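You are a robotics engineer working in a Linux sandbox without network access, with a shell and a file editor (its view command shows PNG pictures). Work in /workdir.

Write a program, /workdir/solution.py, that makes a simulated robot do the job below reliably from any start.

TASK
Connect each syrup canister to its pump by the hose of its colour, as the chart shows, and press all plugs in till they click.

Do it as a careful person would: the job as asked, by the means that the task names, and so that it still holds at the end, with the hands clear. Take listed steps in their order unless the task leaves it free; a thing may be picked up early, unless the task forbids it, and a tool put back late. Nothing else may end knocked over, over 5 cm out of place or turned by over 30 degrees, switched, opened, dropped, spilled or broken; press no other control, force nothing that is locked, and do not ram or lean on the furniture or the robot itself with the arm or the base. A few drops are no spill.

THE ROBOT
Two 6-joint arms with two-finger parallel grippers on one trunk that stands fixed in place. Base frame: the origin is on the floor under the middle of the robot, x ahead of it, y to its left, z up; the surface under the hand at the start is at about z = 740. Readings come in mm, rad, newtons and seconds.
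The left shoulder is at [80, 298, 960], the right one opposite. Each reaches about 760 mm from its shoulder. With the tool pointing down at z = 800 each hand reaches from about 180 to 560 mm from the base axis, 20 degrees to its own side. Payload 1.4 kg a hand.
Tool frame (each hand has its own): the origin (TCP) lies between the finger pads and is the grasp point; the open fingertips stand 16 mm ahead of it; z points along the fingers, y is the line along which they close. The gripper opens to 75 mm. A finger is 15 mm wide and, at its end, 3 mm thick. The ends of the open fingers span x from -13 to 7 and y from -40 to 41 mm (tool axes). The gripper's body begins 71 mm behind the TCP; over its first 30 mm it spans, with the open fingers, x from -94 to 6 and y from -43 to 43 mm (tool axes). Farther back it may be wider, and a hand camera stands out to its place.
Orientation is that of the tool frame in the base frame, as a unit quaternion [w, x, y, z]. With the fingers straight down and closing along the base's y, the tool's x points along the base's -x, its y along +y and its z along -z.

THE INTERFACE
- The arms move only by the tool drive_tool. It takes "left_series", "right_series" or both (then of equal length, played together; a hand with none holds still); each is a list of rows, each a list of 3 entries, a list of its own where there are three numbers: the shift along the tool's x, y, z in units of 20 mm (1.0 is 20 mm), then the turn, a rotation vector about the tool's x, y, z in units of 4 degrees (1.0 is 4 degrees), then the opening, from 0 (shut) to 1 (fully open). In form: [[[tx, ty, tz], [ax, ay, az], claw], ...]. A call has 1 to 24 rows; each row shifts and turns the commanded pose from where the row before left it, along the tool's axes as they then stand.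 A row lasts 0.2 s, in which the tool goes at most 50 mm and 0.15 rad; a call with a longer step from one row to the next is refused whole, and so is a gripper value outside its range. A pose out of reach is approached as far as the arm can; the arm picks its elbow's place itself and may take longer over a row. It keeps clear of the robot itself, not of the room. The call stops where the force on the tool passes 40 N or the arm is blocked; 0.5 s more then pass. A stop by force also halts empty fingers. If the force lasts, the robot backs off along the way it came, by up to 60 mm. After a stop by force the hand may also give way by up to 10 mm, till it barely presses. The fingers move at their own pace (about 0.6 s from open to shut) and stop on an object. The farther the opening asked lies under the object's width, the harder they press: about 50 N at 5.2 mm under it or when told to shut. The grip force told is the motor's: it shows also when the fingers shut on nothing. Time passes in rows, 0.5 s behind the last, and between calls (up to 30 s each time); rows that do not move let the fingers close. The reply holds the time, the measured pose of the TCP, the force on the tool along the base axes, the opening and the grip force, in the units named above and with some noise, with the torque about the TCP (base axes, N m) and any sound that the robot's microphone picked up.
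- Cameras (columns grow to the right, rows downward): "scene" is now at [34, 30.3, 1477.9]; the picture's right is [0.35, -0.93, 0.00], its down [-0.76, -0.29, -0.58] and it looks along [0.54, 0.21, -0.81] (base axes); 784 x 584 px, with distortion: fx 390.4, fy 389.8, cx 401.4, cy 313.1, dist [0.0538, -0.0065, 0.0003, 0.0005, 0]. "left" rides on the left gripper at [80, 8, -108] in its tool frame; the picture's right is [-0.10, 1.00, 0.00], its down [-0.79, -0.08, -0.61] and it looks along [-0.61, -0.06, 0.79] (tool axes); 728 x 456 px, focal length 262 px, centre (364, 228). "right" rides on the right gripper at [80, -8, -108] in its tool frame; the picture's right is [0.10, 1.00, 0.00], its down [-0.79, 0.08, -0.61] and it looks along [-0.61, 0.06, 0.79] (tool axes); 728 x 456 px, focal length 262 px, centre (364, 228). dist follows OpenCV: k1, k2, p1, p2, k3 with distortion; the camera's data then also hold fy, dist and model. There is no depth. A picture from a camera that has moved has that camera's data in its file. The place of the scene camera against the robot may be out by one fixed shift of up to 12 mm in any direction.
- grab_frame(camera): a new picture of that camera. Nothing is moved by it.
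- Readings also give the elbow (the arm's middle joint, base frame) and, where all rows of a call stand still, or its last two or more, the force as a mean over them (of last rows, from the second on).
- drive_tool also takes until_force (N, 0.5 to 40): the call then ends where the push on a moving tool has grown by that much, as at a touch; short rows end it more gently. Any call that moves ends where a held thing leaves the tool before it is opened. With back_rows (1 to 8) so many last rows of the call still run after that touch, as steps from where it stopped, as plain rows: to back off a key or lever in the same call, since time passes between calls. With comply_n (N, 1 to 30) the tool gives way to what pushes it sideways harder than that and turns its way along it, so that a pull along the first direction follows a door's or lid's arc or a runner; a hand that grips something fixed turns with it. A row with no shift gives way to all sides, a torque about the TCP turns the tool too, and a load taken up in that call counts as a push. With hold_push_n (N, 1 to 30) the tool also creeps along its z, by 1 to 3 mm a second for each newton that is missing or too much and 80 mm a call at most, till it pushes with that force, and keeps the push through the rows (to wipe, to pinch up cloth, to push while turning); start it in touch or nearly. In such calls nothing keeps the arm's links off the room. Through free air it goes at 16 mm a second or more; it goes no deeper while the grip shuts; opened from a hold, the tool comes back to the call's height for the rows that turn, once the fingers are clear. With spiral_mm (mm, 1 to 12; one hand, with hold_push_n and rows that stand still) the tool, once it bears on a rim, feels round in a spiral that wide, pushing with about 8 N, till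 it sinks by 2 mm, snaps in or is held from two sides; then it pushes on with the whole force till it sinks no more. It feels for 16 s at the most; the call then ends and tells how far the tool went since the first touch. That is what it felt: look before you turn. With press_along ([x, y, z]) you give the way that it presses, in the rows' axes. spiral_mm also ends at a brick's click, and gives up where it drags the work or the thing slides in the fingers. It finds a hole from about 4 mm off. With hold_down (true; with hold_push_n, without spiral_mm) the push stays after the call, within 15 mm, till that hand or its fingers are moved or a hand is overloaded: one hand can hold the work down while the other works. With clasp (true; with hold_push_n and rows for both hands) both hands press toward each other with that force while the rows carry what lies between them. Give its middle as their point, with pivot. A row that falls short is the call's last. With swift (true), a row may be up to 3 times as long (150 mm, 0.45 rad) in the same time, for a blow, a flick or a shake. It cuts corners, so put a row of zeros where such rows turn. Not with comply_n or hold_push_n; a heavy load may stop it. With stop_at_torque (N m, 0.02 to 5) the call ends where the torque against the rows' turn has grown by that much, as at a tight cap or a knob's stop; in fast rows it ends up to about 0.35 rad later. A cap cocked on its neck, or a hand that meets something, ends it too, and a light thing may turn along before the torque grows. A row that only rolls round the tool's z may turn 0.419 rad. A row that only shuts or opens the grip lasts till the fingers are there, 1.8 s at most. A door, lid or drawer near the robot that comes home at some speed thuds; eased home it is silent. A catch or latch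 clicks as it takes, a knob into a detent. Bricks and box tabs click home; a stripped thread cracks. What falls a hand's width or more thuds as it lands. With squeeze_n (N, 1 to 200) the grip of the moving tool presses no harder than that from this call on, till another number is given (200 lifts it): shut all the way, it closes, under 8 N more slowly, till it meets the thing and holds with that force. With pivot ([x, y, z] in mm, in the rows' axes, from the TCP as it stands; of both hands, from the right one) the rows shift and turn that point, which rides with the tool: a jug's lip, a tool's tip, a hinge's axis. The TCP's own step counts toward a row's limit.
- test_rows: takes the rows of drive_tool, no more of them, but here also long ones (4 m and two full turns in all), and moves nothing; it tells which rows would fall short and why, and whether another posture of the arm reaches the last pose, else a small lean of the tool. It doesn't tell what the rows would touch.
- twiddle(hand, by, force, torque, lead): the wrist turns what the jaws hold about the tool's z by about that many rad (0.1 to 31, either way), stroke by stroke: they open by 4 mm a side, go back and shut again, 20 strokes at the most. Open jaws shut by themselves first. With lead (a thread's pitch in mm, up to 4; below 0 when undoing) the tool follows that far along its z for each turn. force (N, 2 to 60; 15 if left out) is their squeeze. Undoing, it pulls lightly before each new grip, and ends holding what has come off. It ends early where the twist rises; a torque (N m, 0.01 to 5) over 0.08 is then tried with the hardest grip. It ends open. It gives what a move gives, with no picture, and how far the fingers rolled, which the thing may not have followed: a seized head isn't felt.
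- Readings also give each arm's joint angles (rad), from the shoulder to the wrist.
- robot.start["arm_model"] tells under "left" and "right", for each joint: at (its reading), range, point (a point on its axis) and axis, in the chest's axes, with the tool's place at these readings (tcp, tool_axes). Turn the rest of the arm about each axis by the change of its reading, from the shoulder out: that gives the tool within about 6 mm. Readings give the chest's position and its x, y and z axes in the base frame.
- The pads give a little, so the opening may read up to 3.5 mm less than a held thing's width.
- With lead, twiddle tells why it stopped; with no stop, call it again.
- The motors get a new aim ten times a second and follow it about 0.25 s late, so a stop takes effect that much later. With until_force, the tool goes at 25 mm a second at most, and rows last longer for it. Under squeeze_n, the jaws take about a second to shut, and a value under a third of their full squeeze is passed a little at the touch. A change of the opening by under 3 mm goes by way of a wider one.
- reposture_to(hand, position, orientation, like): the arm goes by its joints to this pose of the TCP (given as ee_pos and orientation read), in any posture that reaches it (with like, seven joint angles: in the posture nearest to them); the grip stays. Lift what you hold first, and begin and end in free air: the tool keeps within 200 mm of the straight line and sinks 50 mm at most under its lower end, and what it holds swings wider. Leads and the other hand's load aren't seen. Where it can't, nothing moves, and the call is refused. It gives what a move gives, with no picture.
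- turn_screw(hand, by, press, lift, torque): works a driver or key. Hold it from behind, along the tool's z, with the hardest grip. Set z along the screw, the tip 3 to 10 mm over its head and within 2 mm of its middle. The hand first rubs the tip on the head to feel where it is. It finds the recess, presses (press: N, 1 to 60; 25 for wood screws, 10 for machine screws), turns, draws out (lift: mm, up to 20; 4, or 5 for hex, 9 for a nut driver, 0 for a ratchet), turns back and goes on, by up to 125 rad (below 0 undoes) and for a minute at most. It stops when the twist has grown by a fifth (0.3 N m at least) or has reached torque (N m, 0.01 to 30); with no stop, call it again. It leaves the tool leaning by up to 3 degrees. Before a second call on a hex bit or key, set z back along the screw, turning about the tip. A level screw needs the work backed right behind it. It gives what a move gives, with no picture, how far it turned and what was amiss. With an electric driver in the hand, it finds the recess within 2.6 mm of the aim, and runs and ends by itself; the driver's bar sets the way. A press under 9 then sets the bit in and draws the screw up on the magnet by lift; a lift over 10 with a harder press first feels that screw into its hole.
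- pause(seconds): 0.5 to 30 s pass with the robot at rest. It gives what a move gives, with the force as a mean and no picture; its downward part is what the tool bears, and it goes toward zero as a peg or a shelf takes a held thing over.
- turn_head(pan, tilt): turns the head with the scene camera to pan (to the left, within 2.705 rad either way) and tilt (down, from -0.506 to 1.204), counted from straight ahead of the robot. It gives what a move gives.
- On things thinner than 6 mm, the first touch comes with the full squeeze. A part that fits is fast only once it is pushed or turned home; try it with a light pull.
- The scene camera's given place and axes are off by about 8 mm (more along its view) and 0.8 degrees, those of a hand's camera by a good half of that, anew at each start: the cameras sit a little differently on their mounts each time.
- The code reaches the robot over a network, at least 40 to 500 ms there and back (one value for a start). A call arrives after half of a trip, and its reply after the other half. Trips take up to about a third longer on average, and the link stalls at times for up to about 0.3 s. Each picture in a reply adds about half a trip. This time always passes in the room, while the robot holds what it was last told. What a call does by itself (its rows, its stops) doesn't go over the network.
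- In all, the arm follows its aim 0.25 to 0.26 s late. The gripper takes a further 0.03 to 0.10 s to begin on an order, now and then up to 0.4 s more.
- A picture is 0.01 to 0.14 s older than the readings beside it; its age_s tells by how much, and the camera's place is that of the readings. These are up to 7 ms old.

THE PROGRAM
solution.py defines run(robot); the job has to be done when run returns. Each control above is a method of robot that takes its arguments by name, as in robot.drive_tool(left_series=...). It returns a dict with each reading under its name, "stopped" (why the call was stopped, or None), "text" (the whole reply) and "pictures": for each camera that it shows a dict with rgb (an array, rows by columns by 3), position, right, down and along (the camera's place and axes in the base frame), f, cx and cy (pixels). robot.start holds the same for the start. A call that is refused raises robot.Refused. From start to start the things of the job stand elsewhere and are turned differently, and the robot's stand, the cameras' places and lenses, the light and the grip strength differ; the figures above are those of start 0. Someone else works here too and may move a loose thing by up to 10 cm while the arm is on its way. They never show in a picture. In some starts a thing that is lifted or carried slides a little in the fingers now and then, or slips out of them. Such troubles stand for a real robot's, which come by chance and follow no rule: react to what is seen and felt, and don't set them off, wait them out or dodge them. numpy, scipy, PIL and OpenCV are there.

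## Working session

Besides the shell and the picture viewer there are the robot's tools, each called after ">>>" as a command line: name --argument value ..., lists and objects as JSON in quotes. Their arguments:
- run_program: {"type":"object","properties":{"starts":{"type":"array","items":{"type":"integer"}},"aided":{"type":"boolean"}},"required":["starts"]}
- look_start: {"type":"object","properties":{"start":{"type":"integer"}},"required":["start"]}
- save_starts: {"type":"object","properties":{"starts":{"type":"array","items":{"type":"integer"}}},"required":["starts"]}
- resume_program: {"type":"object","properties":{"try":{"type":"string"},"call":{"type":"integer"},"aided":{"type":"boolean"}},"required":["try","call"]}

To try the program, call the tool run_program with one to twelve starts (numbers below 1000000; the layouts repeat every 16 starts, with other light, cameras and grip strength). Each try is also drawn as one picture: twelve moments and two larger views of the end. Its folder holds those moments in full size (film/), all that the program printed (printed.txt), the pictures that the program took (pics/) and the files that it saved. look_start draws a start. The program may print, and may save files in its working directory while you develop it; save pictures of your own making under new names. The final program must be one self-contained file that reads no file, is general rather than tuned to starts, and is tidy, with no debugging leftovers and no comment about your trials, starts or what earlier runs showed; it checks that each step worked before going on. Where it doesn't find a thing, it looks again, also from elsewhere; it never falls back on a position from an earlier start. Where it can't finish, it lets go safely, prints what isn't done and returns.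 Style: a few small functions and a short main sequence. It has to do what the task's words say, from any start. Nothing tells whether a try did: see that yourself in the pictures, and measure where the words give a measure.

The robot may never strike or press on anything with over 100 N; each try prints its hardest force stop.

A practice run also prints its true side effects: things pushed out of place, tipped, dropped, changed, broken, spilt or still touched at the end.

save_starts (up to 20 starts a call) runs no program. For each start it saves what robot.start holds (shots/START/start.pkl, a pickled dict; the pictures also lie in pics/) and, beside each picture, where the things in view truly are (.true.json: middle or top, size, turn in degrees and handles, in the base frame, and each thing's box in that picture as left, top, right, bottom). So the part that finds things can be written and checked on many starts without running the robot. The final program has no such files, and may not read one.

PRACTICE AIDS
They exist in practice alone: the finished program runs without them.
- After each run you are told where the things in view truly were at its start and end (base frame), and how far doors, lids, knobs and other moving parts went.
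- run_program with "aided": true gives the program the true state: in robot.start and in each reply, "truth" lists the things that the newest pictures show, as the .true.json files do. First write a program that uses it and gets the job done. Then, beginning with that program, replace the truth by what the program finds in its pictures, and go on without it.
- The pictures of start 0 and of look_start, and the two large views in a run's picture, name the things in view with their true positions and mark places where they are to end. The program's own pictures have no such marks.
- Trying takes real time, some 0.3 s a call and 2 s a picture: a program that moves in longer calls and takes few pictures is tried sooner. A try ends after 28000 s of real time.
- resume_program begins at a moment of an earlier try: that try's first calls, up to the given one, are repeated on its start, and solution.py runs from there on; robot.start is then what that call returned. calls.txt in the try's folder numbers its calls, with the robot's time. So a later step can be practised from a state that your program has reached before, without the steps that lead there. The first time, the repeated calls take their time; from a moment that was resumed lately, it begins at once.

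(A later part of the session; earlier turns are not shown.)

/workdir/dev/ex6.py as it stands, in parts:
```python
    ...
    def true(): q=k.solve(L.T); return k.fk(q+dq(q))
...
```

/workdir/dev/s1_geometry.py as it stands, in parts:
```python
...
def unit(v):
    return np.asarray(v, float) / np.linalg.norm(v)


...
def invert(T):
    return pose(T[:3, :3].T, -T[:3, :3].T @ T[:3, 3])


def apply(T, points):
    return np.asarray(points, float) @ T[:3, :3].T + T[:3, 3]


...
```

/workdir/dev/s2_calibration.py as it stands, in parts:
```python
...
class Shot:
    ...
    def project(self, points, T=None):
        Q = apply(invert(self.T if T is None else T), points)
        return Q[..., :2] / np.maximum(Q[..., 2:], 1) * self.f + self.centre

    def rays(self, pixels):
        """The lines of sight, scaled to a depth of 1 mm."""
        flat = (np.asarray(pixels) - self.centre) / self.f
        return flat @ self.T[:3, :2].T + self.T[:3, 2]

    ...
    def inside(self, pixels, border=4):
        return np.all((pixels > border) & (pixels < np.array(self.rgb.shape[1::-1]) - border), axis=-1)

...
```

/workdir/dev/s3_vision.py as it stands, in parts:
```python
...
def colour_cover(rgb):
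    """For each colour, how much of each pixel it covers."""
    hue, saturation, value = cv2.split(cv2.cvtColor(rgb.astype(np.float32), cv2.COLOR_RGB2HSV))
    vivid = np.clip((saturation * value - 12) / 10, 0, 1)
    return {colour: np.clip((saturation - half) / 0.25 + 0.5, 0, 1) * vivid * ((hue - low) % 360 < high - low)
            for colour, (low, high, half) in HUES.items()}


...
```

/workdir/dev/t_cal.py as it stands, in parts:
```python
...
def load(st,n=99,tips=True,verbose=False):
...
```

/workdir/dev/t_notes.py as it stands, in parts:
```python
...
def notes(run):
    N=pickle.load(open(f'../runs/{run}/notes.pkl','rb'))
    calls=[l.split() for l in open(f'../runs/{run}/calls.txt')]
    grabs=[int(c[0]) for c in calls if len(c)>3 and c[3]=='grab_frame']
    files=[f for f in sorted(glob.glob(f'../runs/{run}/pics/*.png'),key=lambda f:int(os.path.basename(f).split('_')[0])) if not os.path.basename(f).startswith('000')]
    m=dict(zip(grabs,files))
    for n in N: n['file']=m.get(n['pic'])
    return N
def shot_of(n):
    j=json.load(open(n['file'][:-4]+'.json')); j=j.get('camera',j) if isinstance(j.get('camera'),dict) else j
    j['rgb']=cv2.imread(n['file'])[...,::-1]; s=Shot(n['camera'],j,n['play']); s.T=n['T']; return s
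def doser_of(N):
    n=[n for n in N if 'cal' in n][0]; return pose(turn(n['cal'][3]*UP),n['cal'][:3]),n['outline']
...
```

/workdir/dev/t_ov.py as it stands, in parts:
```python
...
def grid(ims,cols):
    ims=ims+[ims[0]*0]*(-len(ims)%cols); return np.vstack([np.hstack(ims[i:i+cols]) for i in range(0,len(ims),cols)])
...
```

View /tmp/m.png

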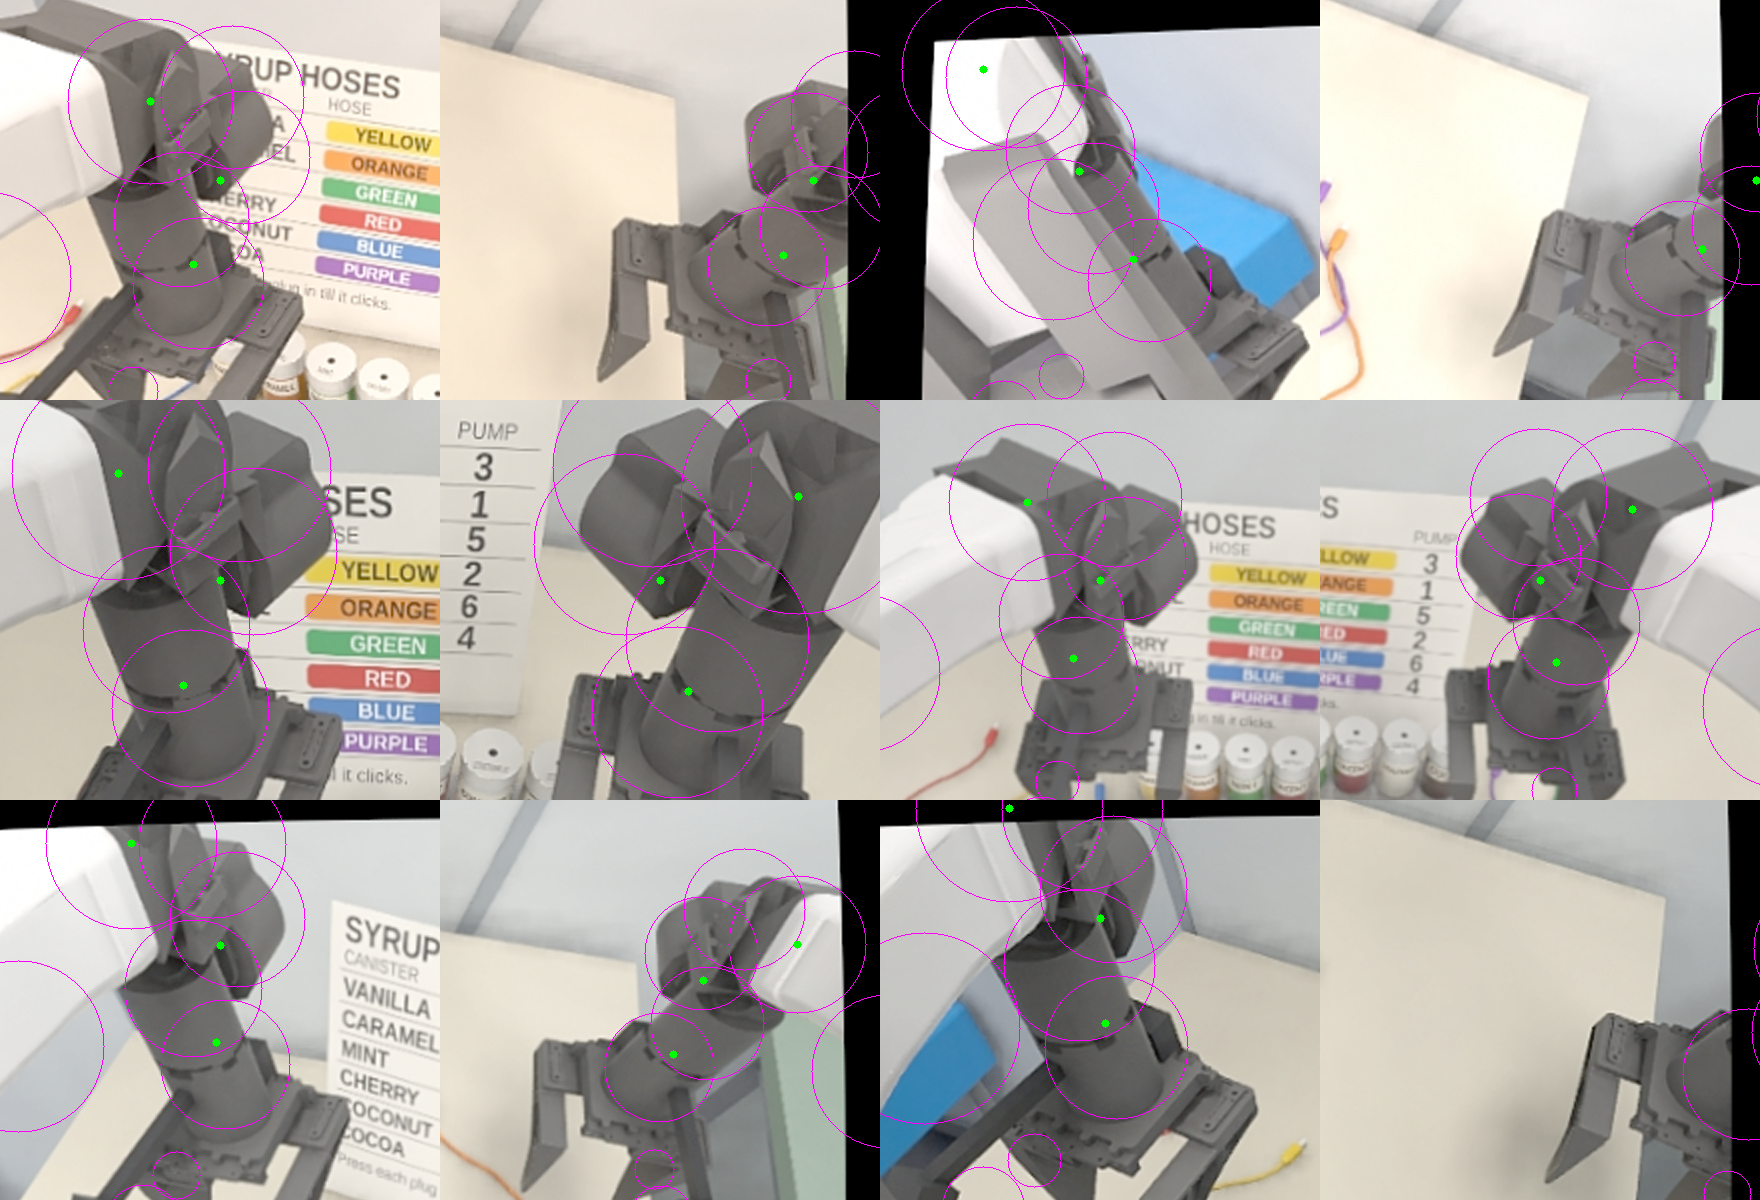

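```bash
cd /workdir/dev; mkdir -p bak1; cp s*.py bak1/; sed -n 1,30p t_plan.py; sed -n 1,30p t_vis.py; python3 -c "
import json;j=json.load(open('../shots/0/pics/000_scene.true.json'));j=j if isinstance(j,list) else j.get('things',j)
for t in j: print(t)" | cut -c1-200 | head -40; cat > /tmp/d.py <<'E'
import sys; sys.path.insert(0,'/workdir/dev')
from t_notes import *
def flat(s,D,o,u,v,w,h,k):
    a,b=np.meshgrid(np.arange(0,w,1/k),np.arange(0,h,1/k)); P=np.array(o)+a[...,None]*np.array(u)+b[...,None]*np.array(v)
    return cv2.remap(np.ascontiguousarray(s.rgb[...,::-1]),s.project(apply(D,P)).astype(np.float32),None,cv2.INTER_CUBIC)
ims=[]
for run in ('012_start8','012_start3','012_start5'):
    N=notes(run); D,_=doser_of(N); s=shot_of([n for n in N if n['tag']=='survey'][0])
    ims.append(np.vstack([flat(s,D,[250,330,290],[0,-1,0],[0,0,-1],660,360,1),flat(s,D,[15,165,0],[0,-1,0],[-1,0,0],330,65,2),flat(s,D,[120,165,63.7],[0,-1,0],[-1,0,0],330,60,2),flat(s,D,[66,165,64],[0,-1,0],[0,0,-1],330,80,2)]))
cv2.imwrite('/tmp/m.png',grid(ims,3))
E
python3 /tmp/d.py
```

```text
from t_vis import *
from s4_planning import *
JOB=[('green',4,8),('red',1,9),('orange',0,7),('blue',5,10),('yellow',2,6),('purple',3,11)]
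def world(st):
    start=pickle.load(open(f'../shots/{st}/start.pkl','rb')); c=Calibration(start); sc=Shot('scene',start['pictures']['scene'])
    c.begin(find_doser(sc)); c.learn(sc); room=Room(c); room.outline=find_table(sc,c.doser); sort_colours(sc,c.doser,room.outline)
    for col in HUES:
        v,u=np.nonzero(sc.colours[col]>.5); room.hoses[col]=sc.on_plane(np.c_[u,v],c.table+3)
    return c,sc,room
def show(p,room):
    if p is None: return 'NONE'
    g=apply(invert(room.calibration.doser),p.goal.place[:3,3]); d=p.goal.place[:3,0 if p.seats else 2]
    return '%s %s a%d cost %.1f (g %.1f, s %.1f) goal (%d,%d) dir %d'%('direct' if p.seats else 'STAGE',p.side,np.degrees(p.angle).round(),p.cost,p.grasp.cost,p.goal.cost,g[0],g[1],np.degrees(np.arctan2(d[1],d[0])).round())
if __name__=='__main__':
  for st in range(16):
    c,sc,room=world(st); TR=truth(st); print(st,c.x[:3])
    for col,pump,lid in JOB:
        t=time.time(); pl=Planner(room,col,pump)
        ps=sorted(find_plugs(sc,col,c.table),key=lambda p:p.centre[0])
        ps=[p for p in ps if p.pin[0]<0][:1] or [Plug(np.r_[t_[1][:2],c.table+6.5],t_[2],1) for t_ in TR if t_[0]==col and t_[2][0]<0]
        if not ps: print('  ',col,'unseen')
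        else:
            b=pl.best(ps[0])
            if b is None or not b.seats or b.cost>3:
                print('  ',col,ps[0].centre[:2].round(),show(b,room),'%.1fs'%(time.time()-t),[(p.centre[:2].round(),show(pl.best(p),room)) for p in find_plugs(sc,col,c.table) if p.pin[0]>0 and b is None])
        room.seated[pump]=col; room.hoses.pop(col); pl=Planner(room,col,lid); t=time.time(); S=pl.find_stages()
        if 0: print(['%s %.1f %d'%(s[0],pl.seats[s,np.radians(55)].cost,np.degrees(np.arctan2(*pl.seats[s,np.radians(55)].place[1::-1,0]))) for s in SIDES if pl.seats[s,np.radians(55)].cost<99],len(S),S and ('%.1f'%S[0][0],(apply(invert(c.doser),S[0][1].centre)-MARKS[pump])[:2].round(),np.degrees(np.arctan2(*S[0][1].pin[1::-1])).round()),'%.1fs'%(time.time()-t))
        room.seated[lid]=col
from t_cal import *
from s3_vision import *
import json,glob
def truth(st):
    T={}
    for f in glob.glob(f'../shots/{st}/pics/*.true.json'):
        for t in json.load(open(f))['things']: T[(t['name'],tuple(t['centre']))]=t
    out=[]
    for t in T.values():
        if t['name'].endswith('plug'):
            c=np.array(t['centre']); h=[u for u in T.values() if u['name']+' plug'==t['name']]
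            pin=heading(np.radians(t['yaw']+90))
            if h and (c-h[0]['centre'])@pin<0: pin=-pin
            out.append((t['name'].split()[0],c,pin,t['tilt']))
    return out
if __name__=='__main__':
  for st in [8,13,6]:
    c,shots=load(st); outline=find_table(shots[0],c.doser); print(outline); TR=truth(st)
    t=time.time()
    for s in shots: sort_colours(s,c.doser,outline)
    print('sort',(time.time()-t)/len(shots))
    for col in HUES:
        t=time.time(); ps=find_plugs(shots[0],col,c.table); dt=time.time()-t
        for p in ps:
            tr=min([t for t in TR if t[0]==col],key=lambda t:np.linalg.norm(t[1]-p.centre),default=None)
            if tr is None or np.linalg.norm(tr[1]-p.centre)>40: print(st,col,'no truth',p); continue
            good=[s for s in shots[1:] if s.inside(s.project(p.centre),30) and s.project(p.centre)[1]<200 and np.linalg.norm(s.T[:3,3]-p.centre)<400 and len(s.marks)>5 and Patch(s,col,p.centre).quality(p.centre,p.pin)>0][:6]
            ang=lambda a,b:np.degrees(np.arctan2(np.cross(a,b)[2],a@b)).round(0)
            print(st,col,tr[1],tr[3],'scene',p.centre-tr[1],ang(p.pin,tr[2]),np.degrees(-np.arcsin(p.pin[2])).round(),round(p.quality,2),'%.2fs'%dt,end=' ')
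            if len(good)>1:
{'name': 'yellow hose', 'centre': [405.0, 582.0, 743.0], 'corners': [[280.0, 549.0, 746.0], [528.0, 538.0, 746.0], [528.0, 538.0, 746.0], [280.0, 549.0, 746.0]], 'top_z': 746.0, 'box': [200, 283, 226,
{'name': 'yellow hose plug', 'centre': [261.0, 550.0, 746.0], 'size': [14.0, 14.0, 41.0], 'yaw': -93.0, 'tilt': 90, 'foot_top_z': [737.0, 756.0], 'box': [185, 346, 202, 364]}
{'name': 'yellow hose plug', 'centre': [546.0, 537.0, 746.0], 'size': [14.0, 14.0, 41.0], 'yaw': -93.0, 'tilt': 90, 'foot_top_z': [737.0, 756.0]}
{'name': 'orange hose', 'centre': [529.0, -92.0, 745.0], 'corners': [[402.0, -66.0, 747.0], [402.0, -66.0, 747.0], [648.0, -40.0, 746.0], [648.0, -40.0, 746.0]], 'top_z': 747.0, 'box': [505, 299, 553,
{'name': 'orange hose plug', 'centre': [384.0, -68.0, 747.0], 'size': [14.0, 14.0, 41.0], 'yaw': -83.0, 'tilt': 90, 'foot_top_z': [738.0, 755.0], 'box': [501, 396, 509, 417]}
{'name': 'orange hose plug', 'centre': [666.0, -37.0, 746.0], 'size': [14.0, 14.0, 41.0], 'yaw': -83.0, 'tilt': 90, 'foot_top_z': [737.0, 756.0], 'box': [514, 285, 521, 301]}
{'name': 'green hose', 'centre': [416.0, -13.0, 743.0], 'corners': [[288.0, 11.0, 746.0], [288.0, 11.0, 746.0], [534.0, 42.0, 746.0], [534.0, 42.0, 746.0]], 'top_z': 746.0, 'box': [450, 327, 501, 437]
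{'name': 'green hose plug', 'centre': [269.0, 8.0, 746.0], 'size': [14.0, 14.0, 41.0], 'yaw': -83.0, 'tilt': 90, 'foot_top_z': [737.0, 756.0], 'box': [444, 436, 454, 460]}
{'name': 'green hose plug', 'centre': [552.0, 44.0, 746.0], 'size': [14.0, 14.0, 41.0], 'yaw': -83.0, 'tilt': 90, 'foot_top_z': [737.0, 756.0], 'box': [467, 312, 474, 328]}
{'name': 'red hose', 'centre': [393.0, 648.0, 743.0], 'corners': [[272.0, 600.0, 746.0], [272.0, 600.0, 746.0], [520.0, 617.0, 746.0], [520.0, 617.0, 746.0]], 'top_z': 746.0, 'box': [174, 259, 240, 34
{'name': 'red hose plug', 'centre': [254.0, 599.0, 746.0], 'size': [14.0, 14.0, 41.0], 'yaw': -86.0, 'tilt': 90, 'foot_top_z': [737.0, 756.0], 'box': [164, 342, 179, 360]}
{'name': 'red hose plug', 'centre': [538.0, 619.0, 746.0], 'size': [14.0, 14.0, 41.0], 'yaw': -86.0, 'tilt': 90, 'foot_top_z': [737.0, 756.0], 'box': [237, 247, 249, 261]}
{'name': 'blue hose', 'centre': [400.0, 432.0, 743.0], 'corners': [[291.0, 361.0, 746.0], [291.0, 361.0, 746.0], [530.0, 428.0, 746.0], [530.0, 428.0, 746.0]], 'top_z': 746.0, 'box': [260, 279, 312, 3
{'name': 'blue hose plug', 'centre': [273.0, 356.0, 746.0], 'size': [14.0, 14.0, 41.0], 'yaw': -74.0, 'tilt': 90, 'foot_top_z': [737.0, 756.0], 'box': [277, 371, 287, 392]}
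{'name': 'purple hose', 'centre': [441.0, -100.0, 743.0], 'corners': [[313.0, -79.0, 746.0], [313.0, -79.0, 746.0], [558.0, -44.0, 746.0], [558.0, -44.0, 746.0]], 'top_z': 746.0, 'box': [501, 331, 550
{'name': 'purple hose plug', 'centre': [294.0, -82.0, 746.0], 'size': [14.0, 14.0, 41.0], 'yaw': -82.0, 'tilt': 90, 'foot_top_z': [737.0, 756.0], 'box': [497, 441, 507, 466]}
```

View /tmp/m.png

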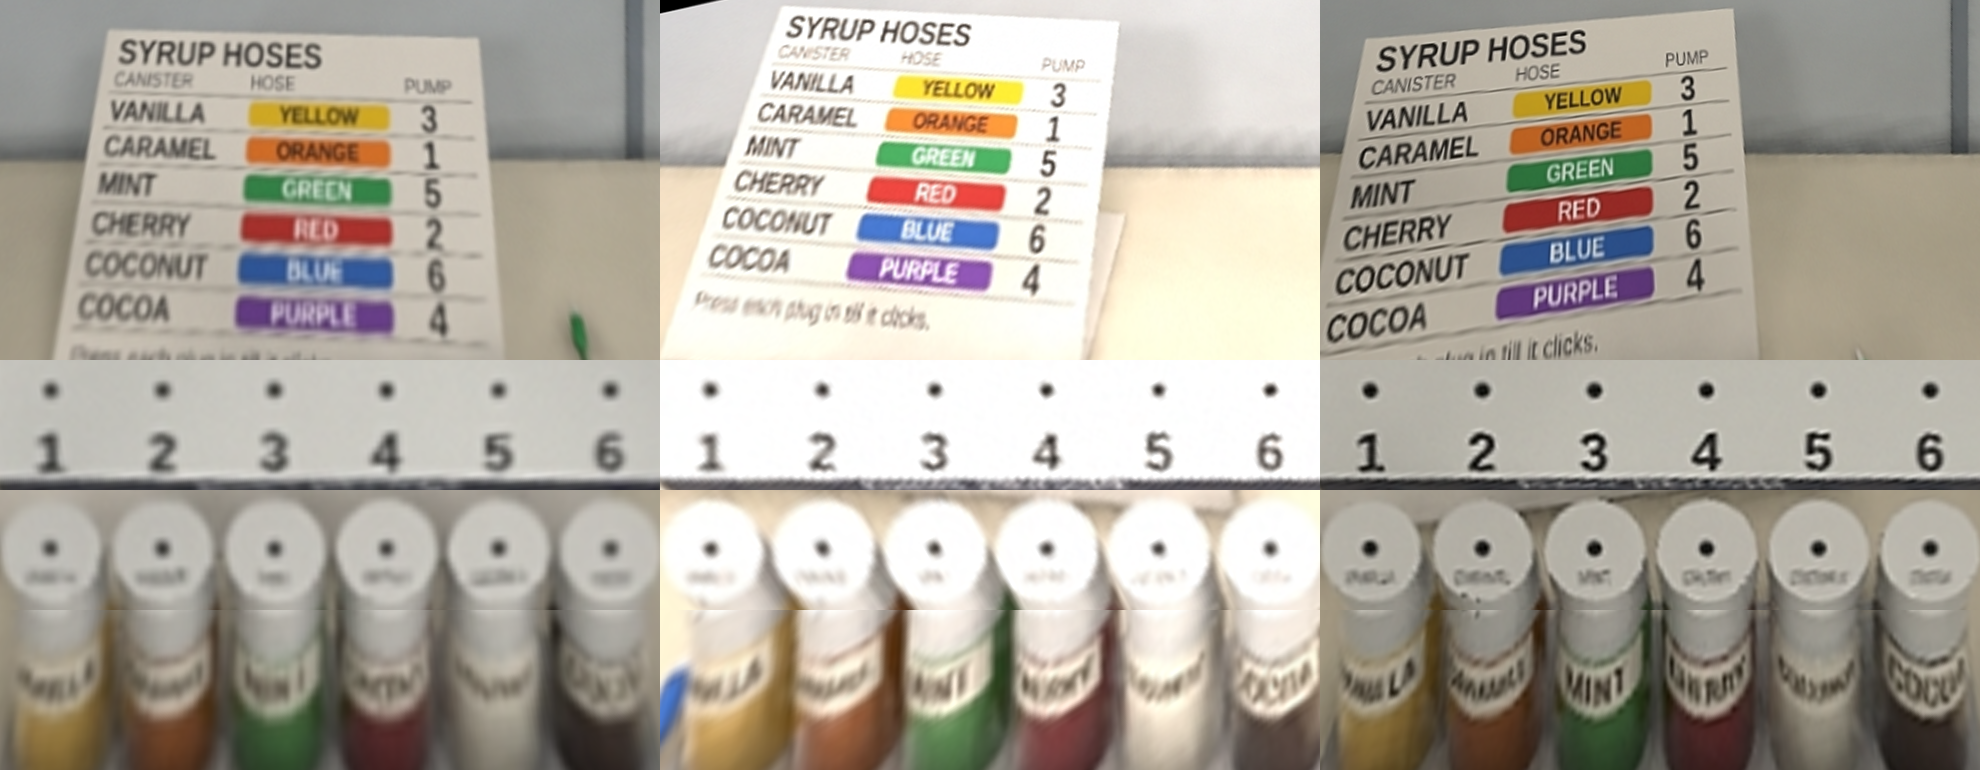

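```bash
cd /workdir/dev; cat t_cal.py | head -40; cat > /tmp/d.py <<'E'
import sys; sys.path.insert(0,'/workdir/dev')
from t_notes import *
np.set_printoptions(precision=1,suppress=True,linewidth=200)
def bars(s):
    out={}
    for col,cov in colour_cover(s.rgb).items():
        m=cv2.morphologyEx((cov>.5).astype(np.uint8),cv2.MORPH_CLOSE,np.ones((3,3)))
        cs=[cv2.convexHull(c) for c in cv2.findContours(m,cv2.RETR_EXTERNAL,cv2.CHAIN_APPROX_NONE)[0] if cv2.contourArea(c)>200]
        for c in cs:
            (u,v),(w,h),a=cv2.minAreaRect(c); M=cv2.moments(c)
            if 3<max(w,h)/min(w,h)<12 and cv2.contourArea(c)>.75*w*h and s.inside(c[:,0],2).all(): out.setdefault(col,[]).append(np.array([M['m10'],M['m01']])/M['m00'])
    return out
ims=[]
def flat(s,D,o,u,v,w,h,k):
    a,b=np.meshgrid(np.arange(0,w,1/k),np.arange(0,h,1/k)); P=np.array(o)+a[...,None]*np.array(u)+b[...,None]*np.array(v)
    return cv2.remap(np.ascontiguousarray(s.rgb[...,::-1]),s.project(apply(D,P)).astype(np.float32),None,cv2.INTER_CUBIC)
for st in (8,13,6):
    c,shots=load(st); B=[bars(s) for s in shots]; print(st,c.x[:4])
    for col in ('yellow','orange','green','red','blue','purple'):
        best=[]
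        for p in B[0].get(col,[]):
            e0,r0=shots[0].T[:3,3],unit(shots[0].rays(p)); pts=[]
            for s,b in zip(shots[1:],B[1:]):
                for p1 in b.get(col,[]):
                    e1,r1=s.T[:3,3],unit(s.rays(p1)); t=np.linalg.lstsq(np.c_[r0,-r1],e1-e0,rcond=None)[0]
                    if np.linalg.norm(e0+t[0]*r0-e1-t[1]*r1)<4: pts.append(e0+t[0]*r0)
            if pts: print('  ',col,apply(invert(c.doser),np.median(pts,0)),len(pts))
    if st!=6:
      for s in shots[1:]:
        if sum(6<=m<12 for m in s.marks)>=3 and len(ims)<16: ims.append(flat(s,c.doser,[95,165,63.7],[0,-1,0],[-1,0,0],330,30,4))
cv2.imwrite('/tmp/m.png',np.vstack(ims[:12]))
E
python3 /tmp/d.py
```

```text
from s2_calibration import *
import pickle,time,sys
np.set_printoptions(precision=2,suppress=True,linewidth=200)
def load(st,n=99,tips=True,verbose=False):
    L=pickle.load(open(f'../runs/003_start{st}/log.pkl','rb')); start=L[-1]
    c=Calibration(start); sc=Shot('scene',L[0]['pictures']['scene']); c.begin(find_doser(sc)); c.learn(sc)
    allshots=[sc]
    for side in SIDES:
        shots=[]; prev=None
        for g in [g for g in L[1:-1] if g['side']==side]:
            q1=g['read'][side+'_joint angles'][0]; play=0 if prev is None else -np.radians(.1)*np.sign(q1-prev); prev=q1
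            s=Shot(side,g['pictures'][side],play); shots.append(s)
            t=time.time()
            if len(shots)<=n: ok=c.learn(s)
            else: c.match(s)
            if verbose: print(side,s.marks,round(time.time()-t,2))
            if len(shots)==min(n,7) and tips: c.learn_fingertips(side,shots)
        allshots+=shots
    c.refit()
    for s in allshots: c.place(s)
    return c,allshots
def report(c,shots):
    e=[];e2=[]
    for s in shots:
        if len(s.marks)<3: continue
        T,_=c.camera(s.camera,s.read,s.play); P=apply(c.doser,MARKS[s.marks])
        e+=list(np.linalg.norm(s.pixels-s.project(P,T),axis=1)); e2+=list(np.linalg.norm(s.pixels-s.project(P),axis=1))
    print('marks',len(e),'model px 50/90',np.percentile(e,[50,90]),'placed',np.percentile(e2,[50,90]),'doser',c.x[:3],np.degrees(c.x[3]).round(2),'scene',c.x[4:7],np.degrees(c.x[7:10]))
    for s in SIDES:
        m=c.x[c.MOUNT[s]]; print('  ',s,m[:3],np.degrees(m[3:]),'off',np.degrees(c.x[c.OFFSET[s]]),'sag',np.degrees(c.x[c.SAG[s]]),end=' ')
        if s in c.fingertips: sh,px=c.fingertips[s]; print('tips',(px-sh.project(c.FINGERTIPS,c.mounted(s,c.mount[s]))).ravel(),end='')
        print()
if __name__=='__main__':
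    for st in [8,13,6]:
        for tips in (False,True):
            c,shots=load(st,tips=tips,verbose=st==8 and tips); report(c,shots)
8 [407.9  22.7 795.5   0. ]
   yellow [296.9  11.6 137.7] 2
   orange [288.   13.1 106.4] 6
   blue [238.1  15.1  31.6] 9
   purple [223.6  14.2   4.5] 9
13 [399.5  28.5 797.6   0. ]
   yellow [342.4 -83.3 135.4] 1
   orange [327.2 -84.  109.1] 3
   green [315.  -82.9  80.6] 2
   blue [282.8 -83.   29.9] 5
   purple [273.1 -83.2  -2.5] 3
6 [397.9 -93.  795.6  -0. ]
   yellow [338.  -73.  135.3] 4
   orange [319.3 -71.4 111.6] 5
   green [ -52.  -166.    28.6] 1
   green [309.6 -69.6  81.4] 7
   red [291.  -66.5  58.5] 10
   blue [273.7 -63.5  34.6] 10
   purple [264.9 -63.3   2.2] 14
```

View /tmp/m.png

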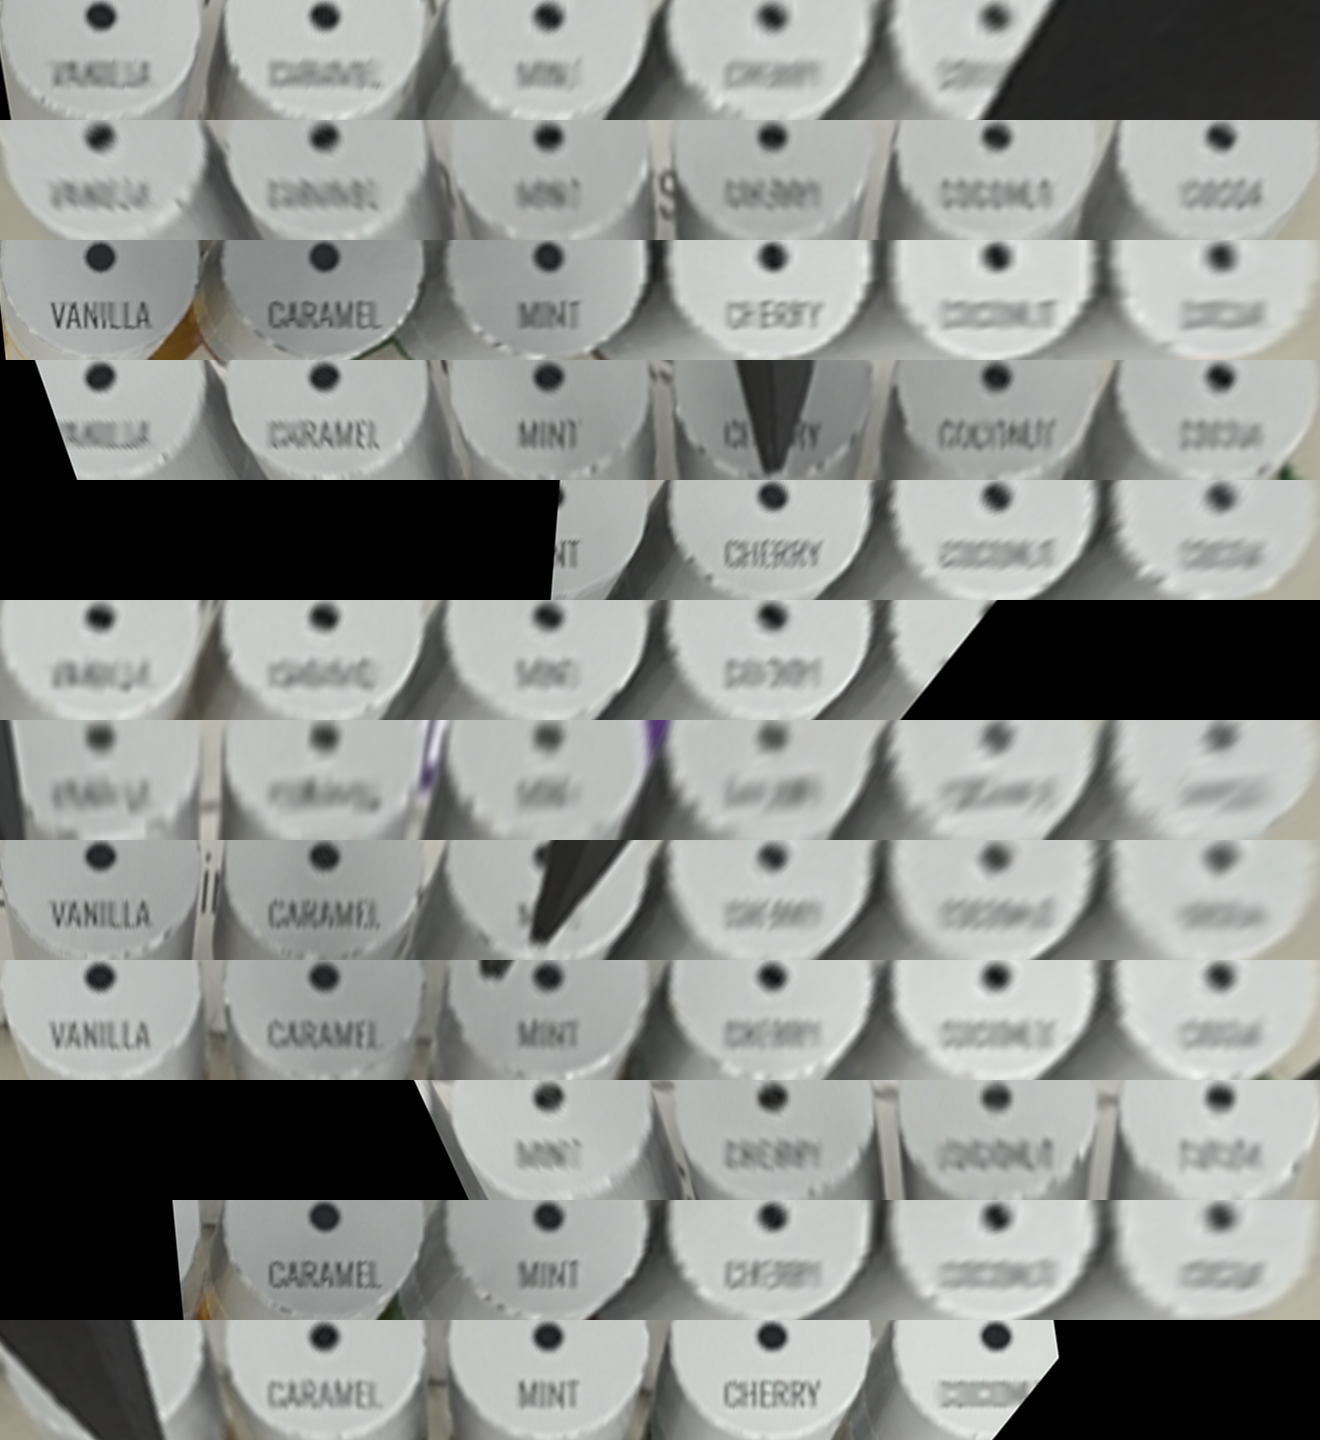

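```bash
cd /workdir; ls dev; wc -l dev/s[0-9]_*.py; cat dev/mk.sh; cat dev/dev_log.py; cat dev/s1_geometry.py
```

```text
ba.py
ba2.py
bak1
cal.pkl
cal1.py
cal2.py
cal3.py
colstat.py
dev_log.py
ex1.py
ex2.py
ex3.py
ex4.py
ex5.py
ex6.py
ex7.py
ex_common.py
kin.py
kin2.py
m.py
mk.sh
mont.py
s1_geometry.py
s2_calibration.py
s3_vision.py
s4_planning.py
s5_arm.py
s6_job.py
t_cal.py
t_cal2.py
t_cal3.py
t_cal4.py
t_dbg.py
t_err.py
t_held.py
t_job.py
t_notes.py
t_ov.py
t_plan.py
t_scene.py
t_shape.py
t_tri.py
t_vis.py
  178 dev/s1_geometry.py
  247 dev/s2_calibration.py
  201 dev/s3_vision.py
  282 dev/s4_planning.py
  119 dev/s5_arm.py
  315 dev/s6_job.py
 1342 total
#!/bin/bash
# mk.sh dev|final [sed-expr]: concatenates the modules, drops local imports; final also drops #dev lines
python3 - "$@" <<'PY'
import sys,re,glob
mode=sys.argv[1]; out=''
files=sorted(glob.glob('/workdir/dev/s[0-9]_*.py'))+(['/workdir/dev/dev_log.py'] if mode=='dev' else [])
for f in files:
    t=re.sub(r'^from \w+ import \*\n\n?','',open(f).read(),flags=re.M)
    if mode=='final': t=re.sub(r'^.*#dev\n','',t,flags=re.M)
    out+=t.rstrip('\n')+'\n\n\n'
out=out.rstrip('\n')+'\n'
for extra in sys.argv[2:]: out+=extra+'\n'
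open('/workdir/solution.py','w').write(out)
PY
import pickle, time
np.set_printoptions(precision=2, suppress=True, linewidth=220)
DEV_HOSES, DEV_LOOK = 2, True
SPY, NOTES = [], []
def fmt(a):
    if isinstance(a, Plug): return 'Plug(%s yaw %.0f dip %.0f q %.2f)' % (a.centre.round(1), np.degrees(np.arctan2(a.pin[1], a.pin[0])), -np.degrees(np.arcsin(a.pin[2])), a.quality)
    if isinstance(a, Plan):
        d = a.goal.place[:3, 0 if a.seats else 2]
        return 'Plan(%s %s a%.0f cost %.1f g %.1f open %.0f roll %.0f s %.1f goal %s dir %.0f)' % ('direct' if a.seats else 'STAGE', a.side, np.degrees(a.angle), a.cost, a.grasp.cost, a.grasp.opening, np.degrees(np.arcsin(a.grasp.place[2, 1])), a.goal.cost, a.goal.place[:2, 3].round(), np.degrees(np.arctan2(d[1], d[0])))
    if isinstance(a, list): return '[' + ', '.join(map(fmt, a)) + ']'
    return str(a)
def log(*args, shot=None, **keep):
    spy = SPY[-1] if SPY else None
    print('%5.0f c%d p%d' % ((spy.clock, spy.calls, spy.pic) if spy else (0, 0, 0)), *map(fmt, args))
    if spy and (shot is not None or keep):
        if shot is not None: keep.update(T=shot.T, read=shot.read, camera=shot.camera, play=shot.play)
        if 'plug' in keep: keep['plug'] = tuple(keep['plug'])
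        NOTES.append(dict(keep, tag=args[0], pic=spy.pic, colour=spy.colour, truth=spy.truth)); pickle.dump(NOTES, open('notes.pkl', 'wb'))
class Spy:
    def __init__(self, robot):
        self.robot, self.start, self.Refused = robot, robot.start, robot.Refused
        self.clock = self.calls = self.pic = 0; self.colour = ''; self.truth = None; SPY.append(self)
    def __getattr__(self, name):
        def call(**kw):
            r = getattr(self.robot, name)(**kw); self.calls += 1; self.clock = r.get('clock', self.clock)
            odd = [l for l in r['text'].split('\n') if l and not l.startswith(('left_', 'right_', 'chest', 'head pan', 'clock', 'left joints', 'right joints'))]
            if name == 'grab_frame':
                self.pic = self.calls; self.truth = r.get('truth')
                t = [(t['centre'], t['yaw'], t['tilt']) for t in self.truth or [] if t['name'] == self.colour + ' hose plug']
                if t: print('          truth', kw['camera'], t)
                odd = [l for l in odd if 'heard' in l]
            if odd or r.get('stopped'): print('          !!', name, r.get('stopped'), odd)
            return r
        return call
"""Connects six syrup canisters to their pumps with the coloured hoses that the chart names.

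Lengths are in mm and angles in rad. Poses are 4 x 4 matrices in the base frame.
"""
import itertools
from collections import namedtuple

import cv2
import numpy as np
from scipy.optimize import least_squares, linear_sum_assignment
from scipy.spatial.transform import Rotation

SIDES = ("left", "right")
UP = np.array([0.0, 0.0, 1.0])

# The doser, in its own frame: the origin lies on its top amid the pump sockets, x away from the robot.
ROW = 56.0 * (2.5 - np.arange(6))
MARKS = np.array([[x, y, z] for x, z in ((0, 0), (90.8, 63.7), (-50, -33.7)) for y in ROW])
MARK_NORMALS = np.array([UP] * 12 + [[-1, 0, 0]] * 6)
DOSER_HEIGHT = 60.0
NOMINAL_TABLE = 740.0

# A plug, along its axis from its middle.
PLUG_BACK, GRIP_BACK, GRIP_FRONT, PIN_TIP = -21.5, -14.5, 7.5, 20.5
GRIP_RADIUS, PIN_RADIUS, HOSE_RADIUS = 6.2, 2.8, 2.5


class Trouble(Exception):
    """A step did not work."""


# ---------------------------------------------------------------- geometry

def unit(v):
    return np.asarray(v, float) / np.linalg.norm(v)


def turn(vector):
    return cv2.Rodrigues(np.asarray(vector, float))[0]


def turn_vector(R):
    return Rotation.from_matrix(R).as_rotvec()


def heading(angle):
    return np.array([np.cos(angle), np.sin(angle), 0.0])


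def pose(R, p):
    T = np.eye(4)
    T[:3, :3], T[:3, 3] = R, p
    return T


def pose_from_axes(axes, p):
    return pose(Rotation.from_matrix(np.column_stack(axes)).as_matrix(), p)


def frame(z, x, p):
    """The pose at p with its z axis along z and its x axis as near to x as can be."""
    z = unit(z)
    x = unit(x - z * np.dot(x, z))
    return pose(np.column_stack([x, np.cross(z, x), z]), p)


def shifted(T, by):
    return pose(T[:3, :3], T[:3, 3] + by)


def invert(T):
    return pose(T[:3, :3].T, -T[:3, :3].T @ T[:3, 3])


def apply(T, points):
    return np.asarray(points, float) @ T[:3, :3].T + T[:3, 3]


def gap(A, B):
    """The distance and the angle between two poses."""
    cosine = (np.trace(A[:3, :3].T @ B[:3, :3]) - 1) / 2
    return np.linalg.norm(A[:3, 3] - B[:3, 3]), np.arccos(np.clip(cosine, -1, 1))


class Linkage:
    """The kinematics of one arm."""

    def __init__(self, start, side):
        model, joints = start["arm_model"][side], [0, 1, 3, 4, 5, 6]
        chest = np.array(start["chest position"])
        self.q0 = np.array(model["at"])[joints]
        self.low, self.high = np.array(model["range"])[joints].T
        self.points = np.array(model["point"])[joints] + chest
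        self.axes = np.array([unit(a) for a in np.array(model["axis"])[joints]])
        self.tool0 = pose_from_axes(model["tool_axes"], model["tcp"] + chest)
        T, P, A = self.chain(np.array([0, 0, 1, 1, 1, 0]) * np.pi / 2)
        self.sign = A[0, 2].round()
        self.base = np.array([P[0, 0], P[0, 1], P[1, 2]])
        self.shoulder, self.upper = P[1, 0] - P[0, 0], P[2, 2] - P[1, 2]
        self.fore, self.link = (P[3] - P[2])[[0, 2]], P[3, 2] - P[4, 2]
        self.wrist = apply(invert(T), [P[5, 0], P[5, 1], P[4, 2]])

    def chain(self, q):
        """The tool's pose, a point on each joint's axis, and these axes."""
        R, p, points, axes = np.eye(3), np.zeros(3), [], []
        for point, axis, angle in zip(self.points, self.axes, q - self.q0):
            points.append(R @ point + p)
            axes.append(R @ axis)
            R = R @ turn(axis * angle)
            p = points[-1] - R @ point
        return pose(R, p) @ self.tool0, np.array(points), np.array(axes)

    def tool(self, q):
        return self.chain(q)[0]

    def jacobian(self, q, point):
        """How a point in the tool's frame moves with each joint."""
        T, P, A = self.chain(q)
        return np.cross(A, apply(T, point) - P).T

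    def solve(self, T):
        """The joint angles of a tool pose, elbow up, or None if it is too far."""
        W = apply(T, self.wrist) - self.base
        azimuth = np.arctan2(W[1], W[0])
        R = turn(-azimuth * UP) @ T[:3, :3]
        lean, pitch = np.arcsin(np.clip(R[1, 2], -1, 1)), np.arctan2(-R[0, 2], -R[2, 2])
        x = (turn([0, pitch, 0]) @ turn([lean, 0, 0])).T @ R[:, 0]
        out = np.hypot(W[0], W[1]) - self.shoulder + self.link * np.sin(pitch)
        rise, fore = W[2] + self.link * np.cos(pitch), np.hypot(*self.fore)
        cosine = (out ** 2 + rise ** 2 - self.upper ** 2 - fore ** 2) / (2 * self.upper * fore)
        if abs(cosine) > 1:
            return None
        bend = np.arccos(cosine)
        q2 = np.arctan2(out, rise) - np.arctan2(fore * np.sin(bend), self.upper + fore * np.cos(bend))
        q3 = bend + np.arctan2(self.fore[1], self.fore[0])
        return np.array([self.sign * azimuth, q2, q3, pitch + np.pi - q2 - q3,
                         np.pi / 2 - self.sign * lean, -self.sign * np.arctan2(-x[1], -x[0])])

    def key(self, q):
        """A posture as the TCP's place, the sum of the three pitch joints and the last two angles."""
        return np.r_[self.tool(q)[:3, 3], q[1:4].sum(), q[4:]]

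    def key_for(self, T):
        """The key that comes nearest to a tool pose, even if that is out of reach."""
        wrist = apply(T, self.wrist)
        q = self.solve(shifted(T, self.base + 300 * unit((wrist - self.base) * [1, 1, 0]) - wrist))
        return np.r_[T[:3, 3], q[1:4].sum(), np.clip(q[4:], self.low[4:] + 0.15, self.high[4:] - 0.15)]

    def reach(self, q, key):
        """The posture of a key, sought from q on, or None. The wrist pitches only as far as it can, and a place that
        is too far is drawn in."""
        q, point = np.r_[q[:4], key[4:]], key[:3]
        for _ in range(20):
            pitch = key[3] - q[1] - q[2]
            q[3] = np.clip(pitch, self.low[3] + 0.05, self.high[3] - 0.05)
            T, P, A = self.chain(q)
            if q[2] < 0.62:
                point = point - 10 * unit((point - self.base) * [1, 1, 0])
            elif np.linalg.norm(point - T[:3, 3]) < 1:
                return q
            J = np.cross(A, T[:3, 3] - P).T
            step = np.linalg.lstsq(J[:, :3] - np.outer(J[:, 3], [0, 1, 1]) * (q[3] == pitch), point - T[:3, 3], rcond=None)[0]
            q[:3] += step / max(1, abs(step).max() / 0.3)
            q[2] = max(q[2], 0.6)
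        return None

    def margin(self, q):
        """How far the joints stay from their limits and from a straight elbow."""
        return -1.0 if q is None else min((q - self.low).min(), (self.high - q).min(), q[2] - 0.5)

    def weight(self, q):
        """A rough figure for the torque of the arm's weight on each joint, in N m."""
        T, P, A = self.chain(q)
        wrist = apply(T, self.wrist)
        centres = np.array([(P[1] + P[2]) / 2, (P[2] + P[3]) / 2, (P[3] + wrist) / 2, wrist, apply(T, [-38, 0, -90])])
        carried = np.triu(np.ones((6, 6)))[:, 1:] * [1.2, 0.9, 0.45, 0.4, 0.8]
        moment = carried @ centres - carried.sum(1)[:, None] * P
        return (np.cross(moment, -0.00981 * UP) * A).sum(1)
```

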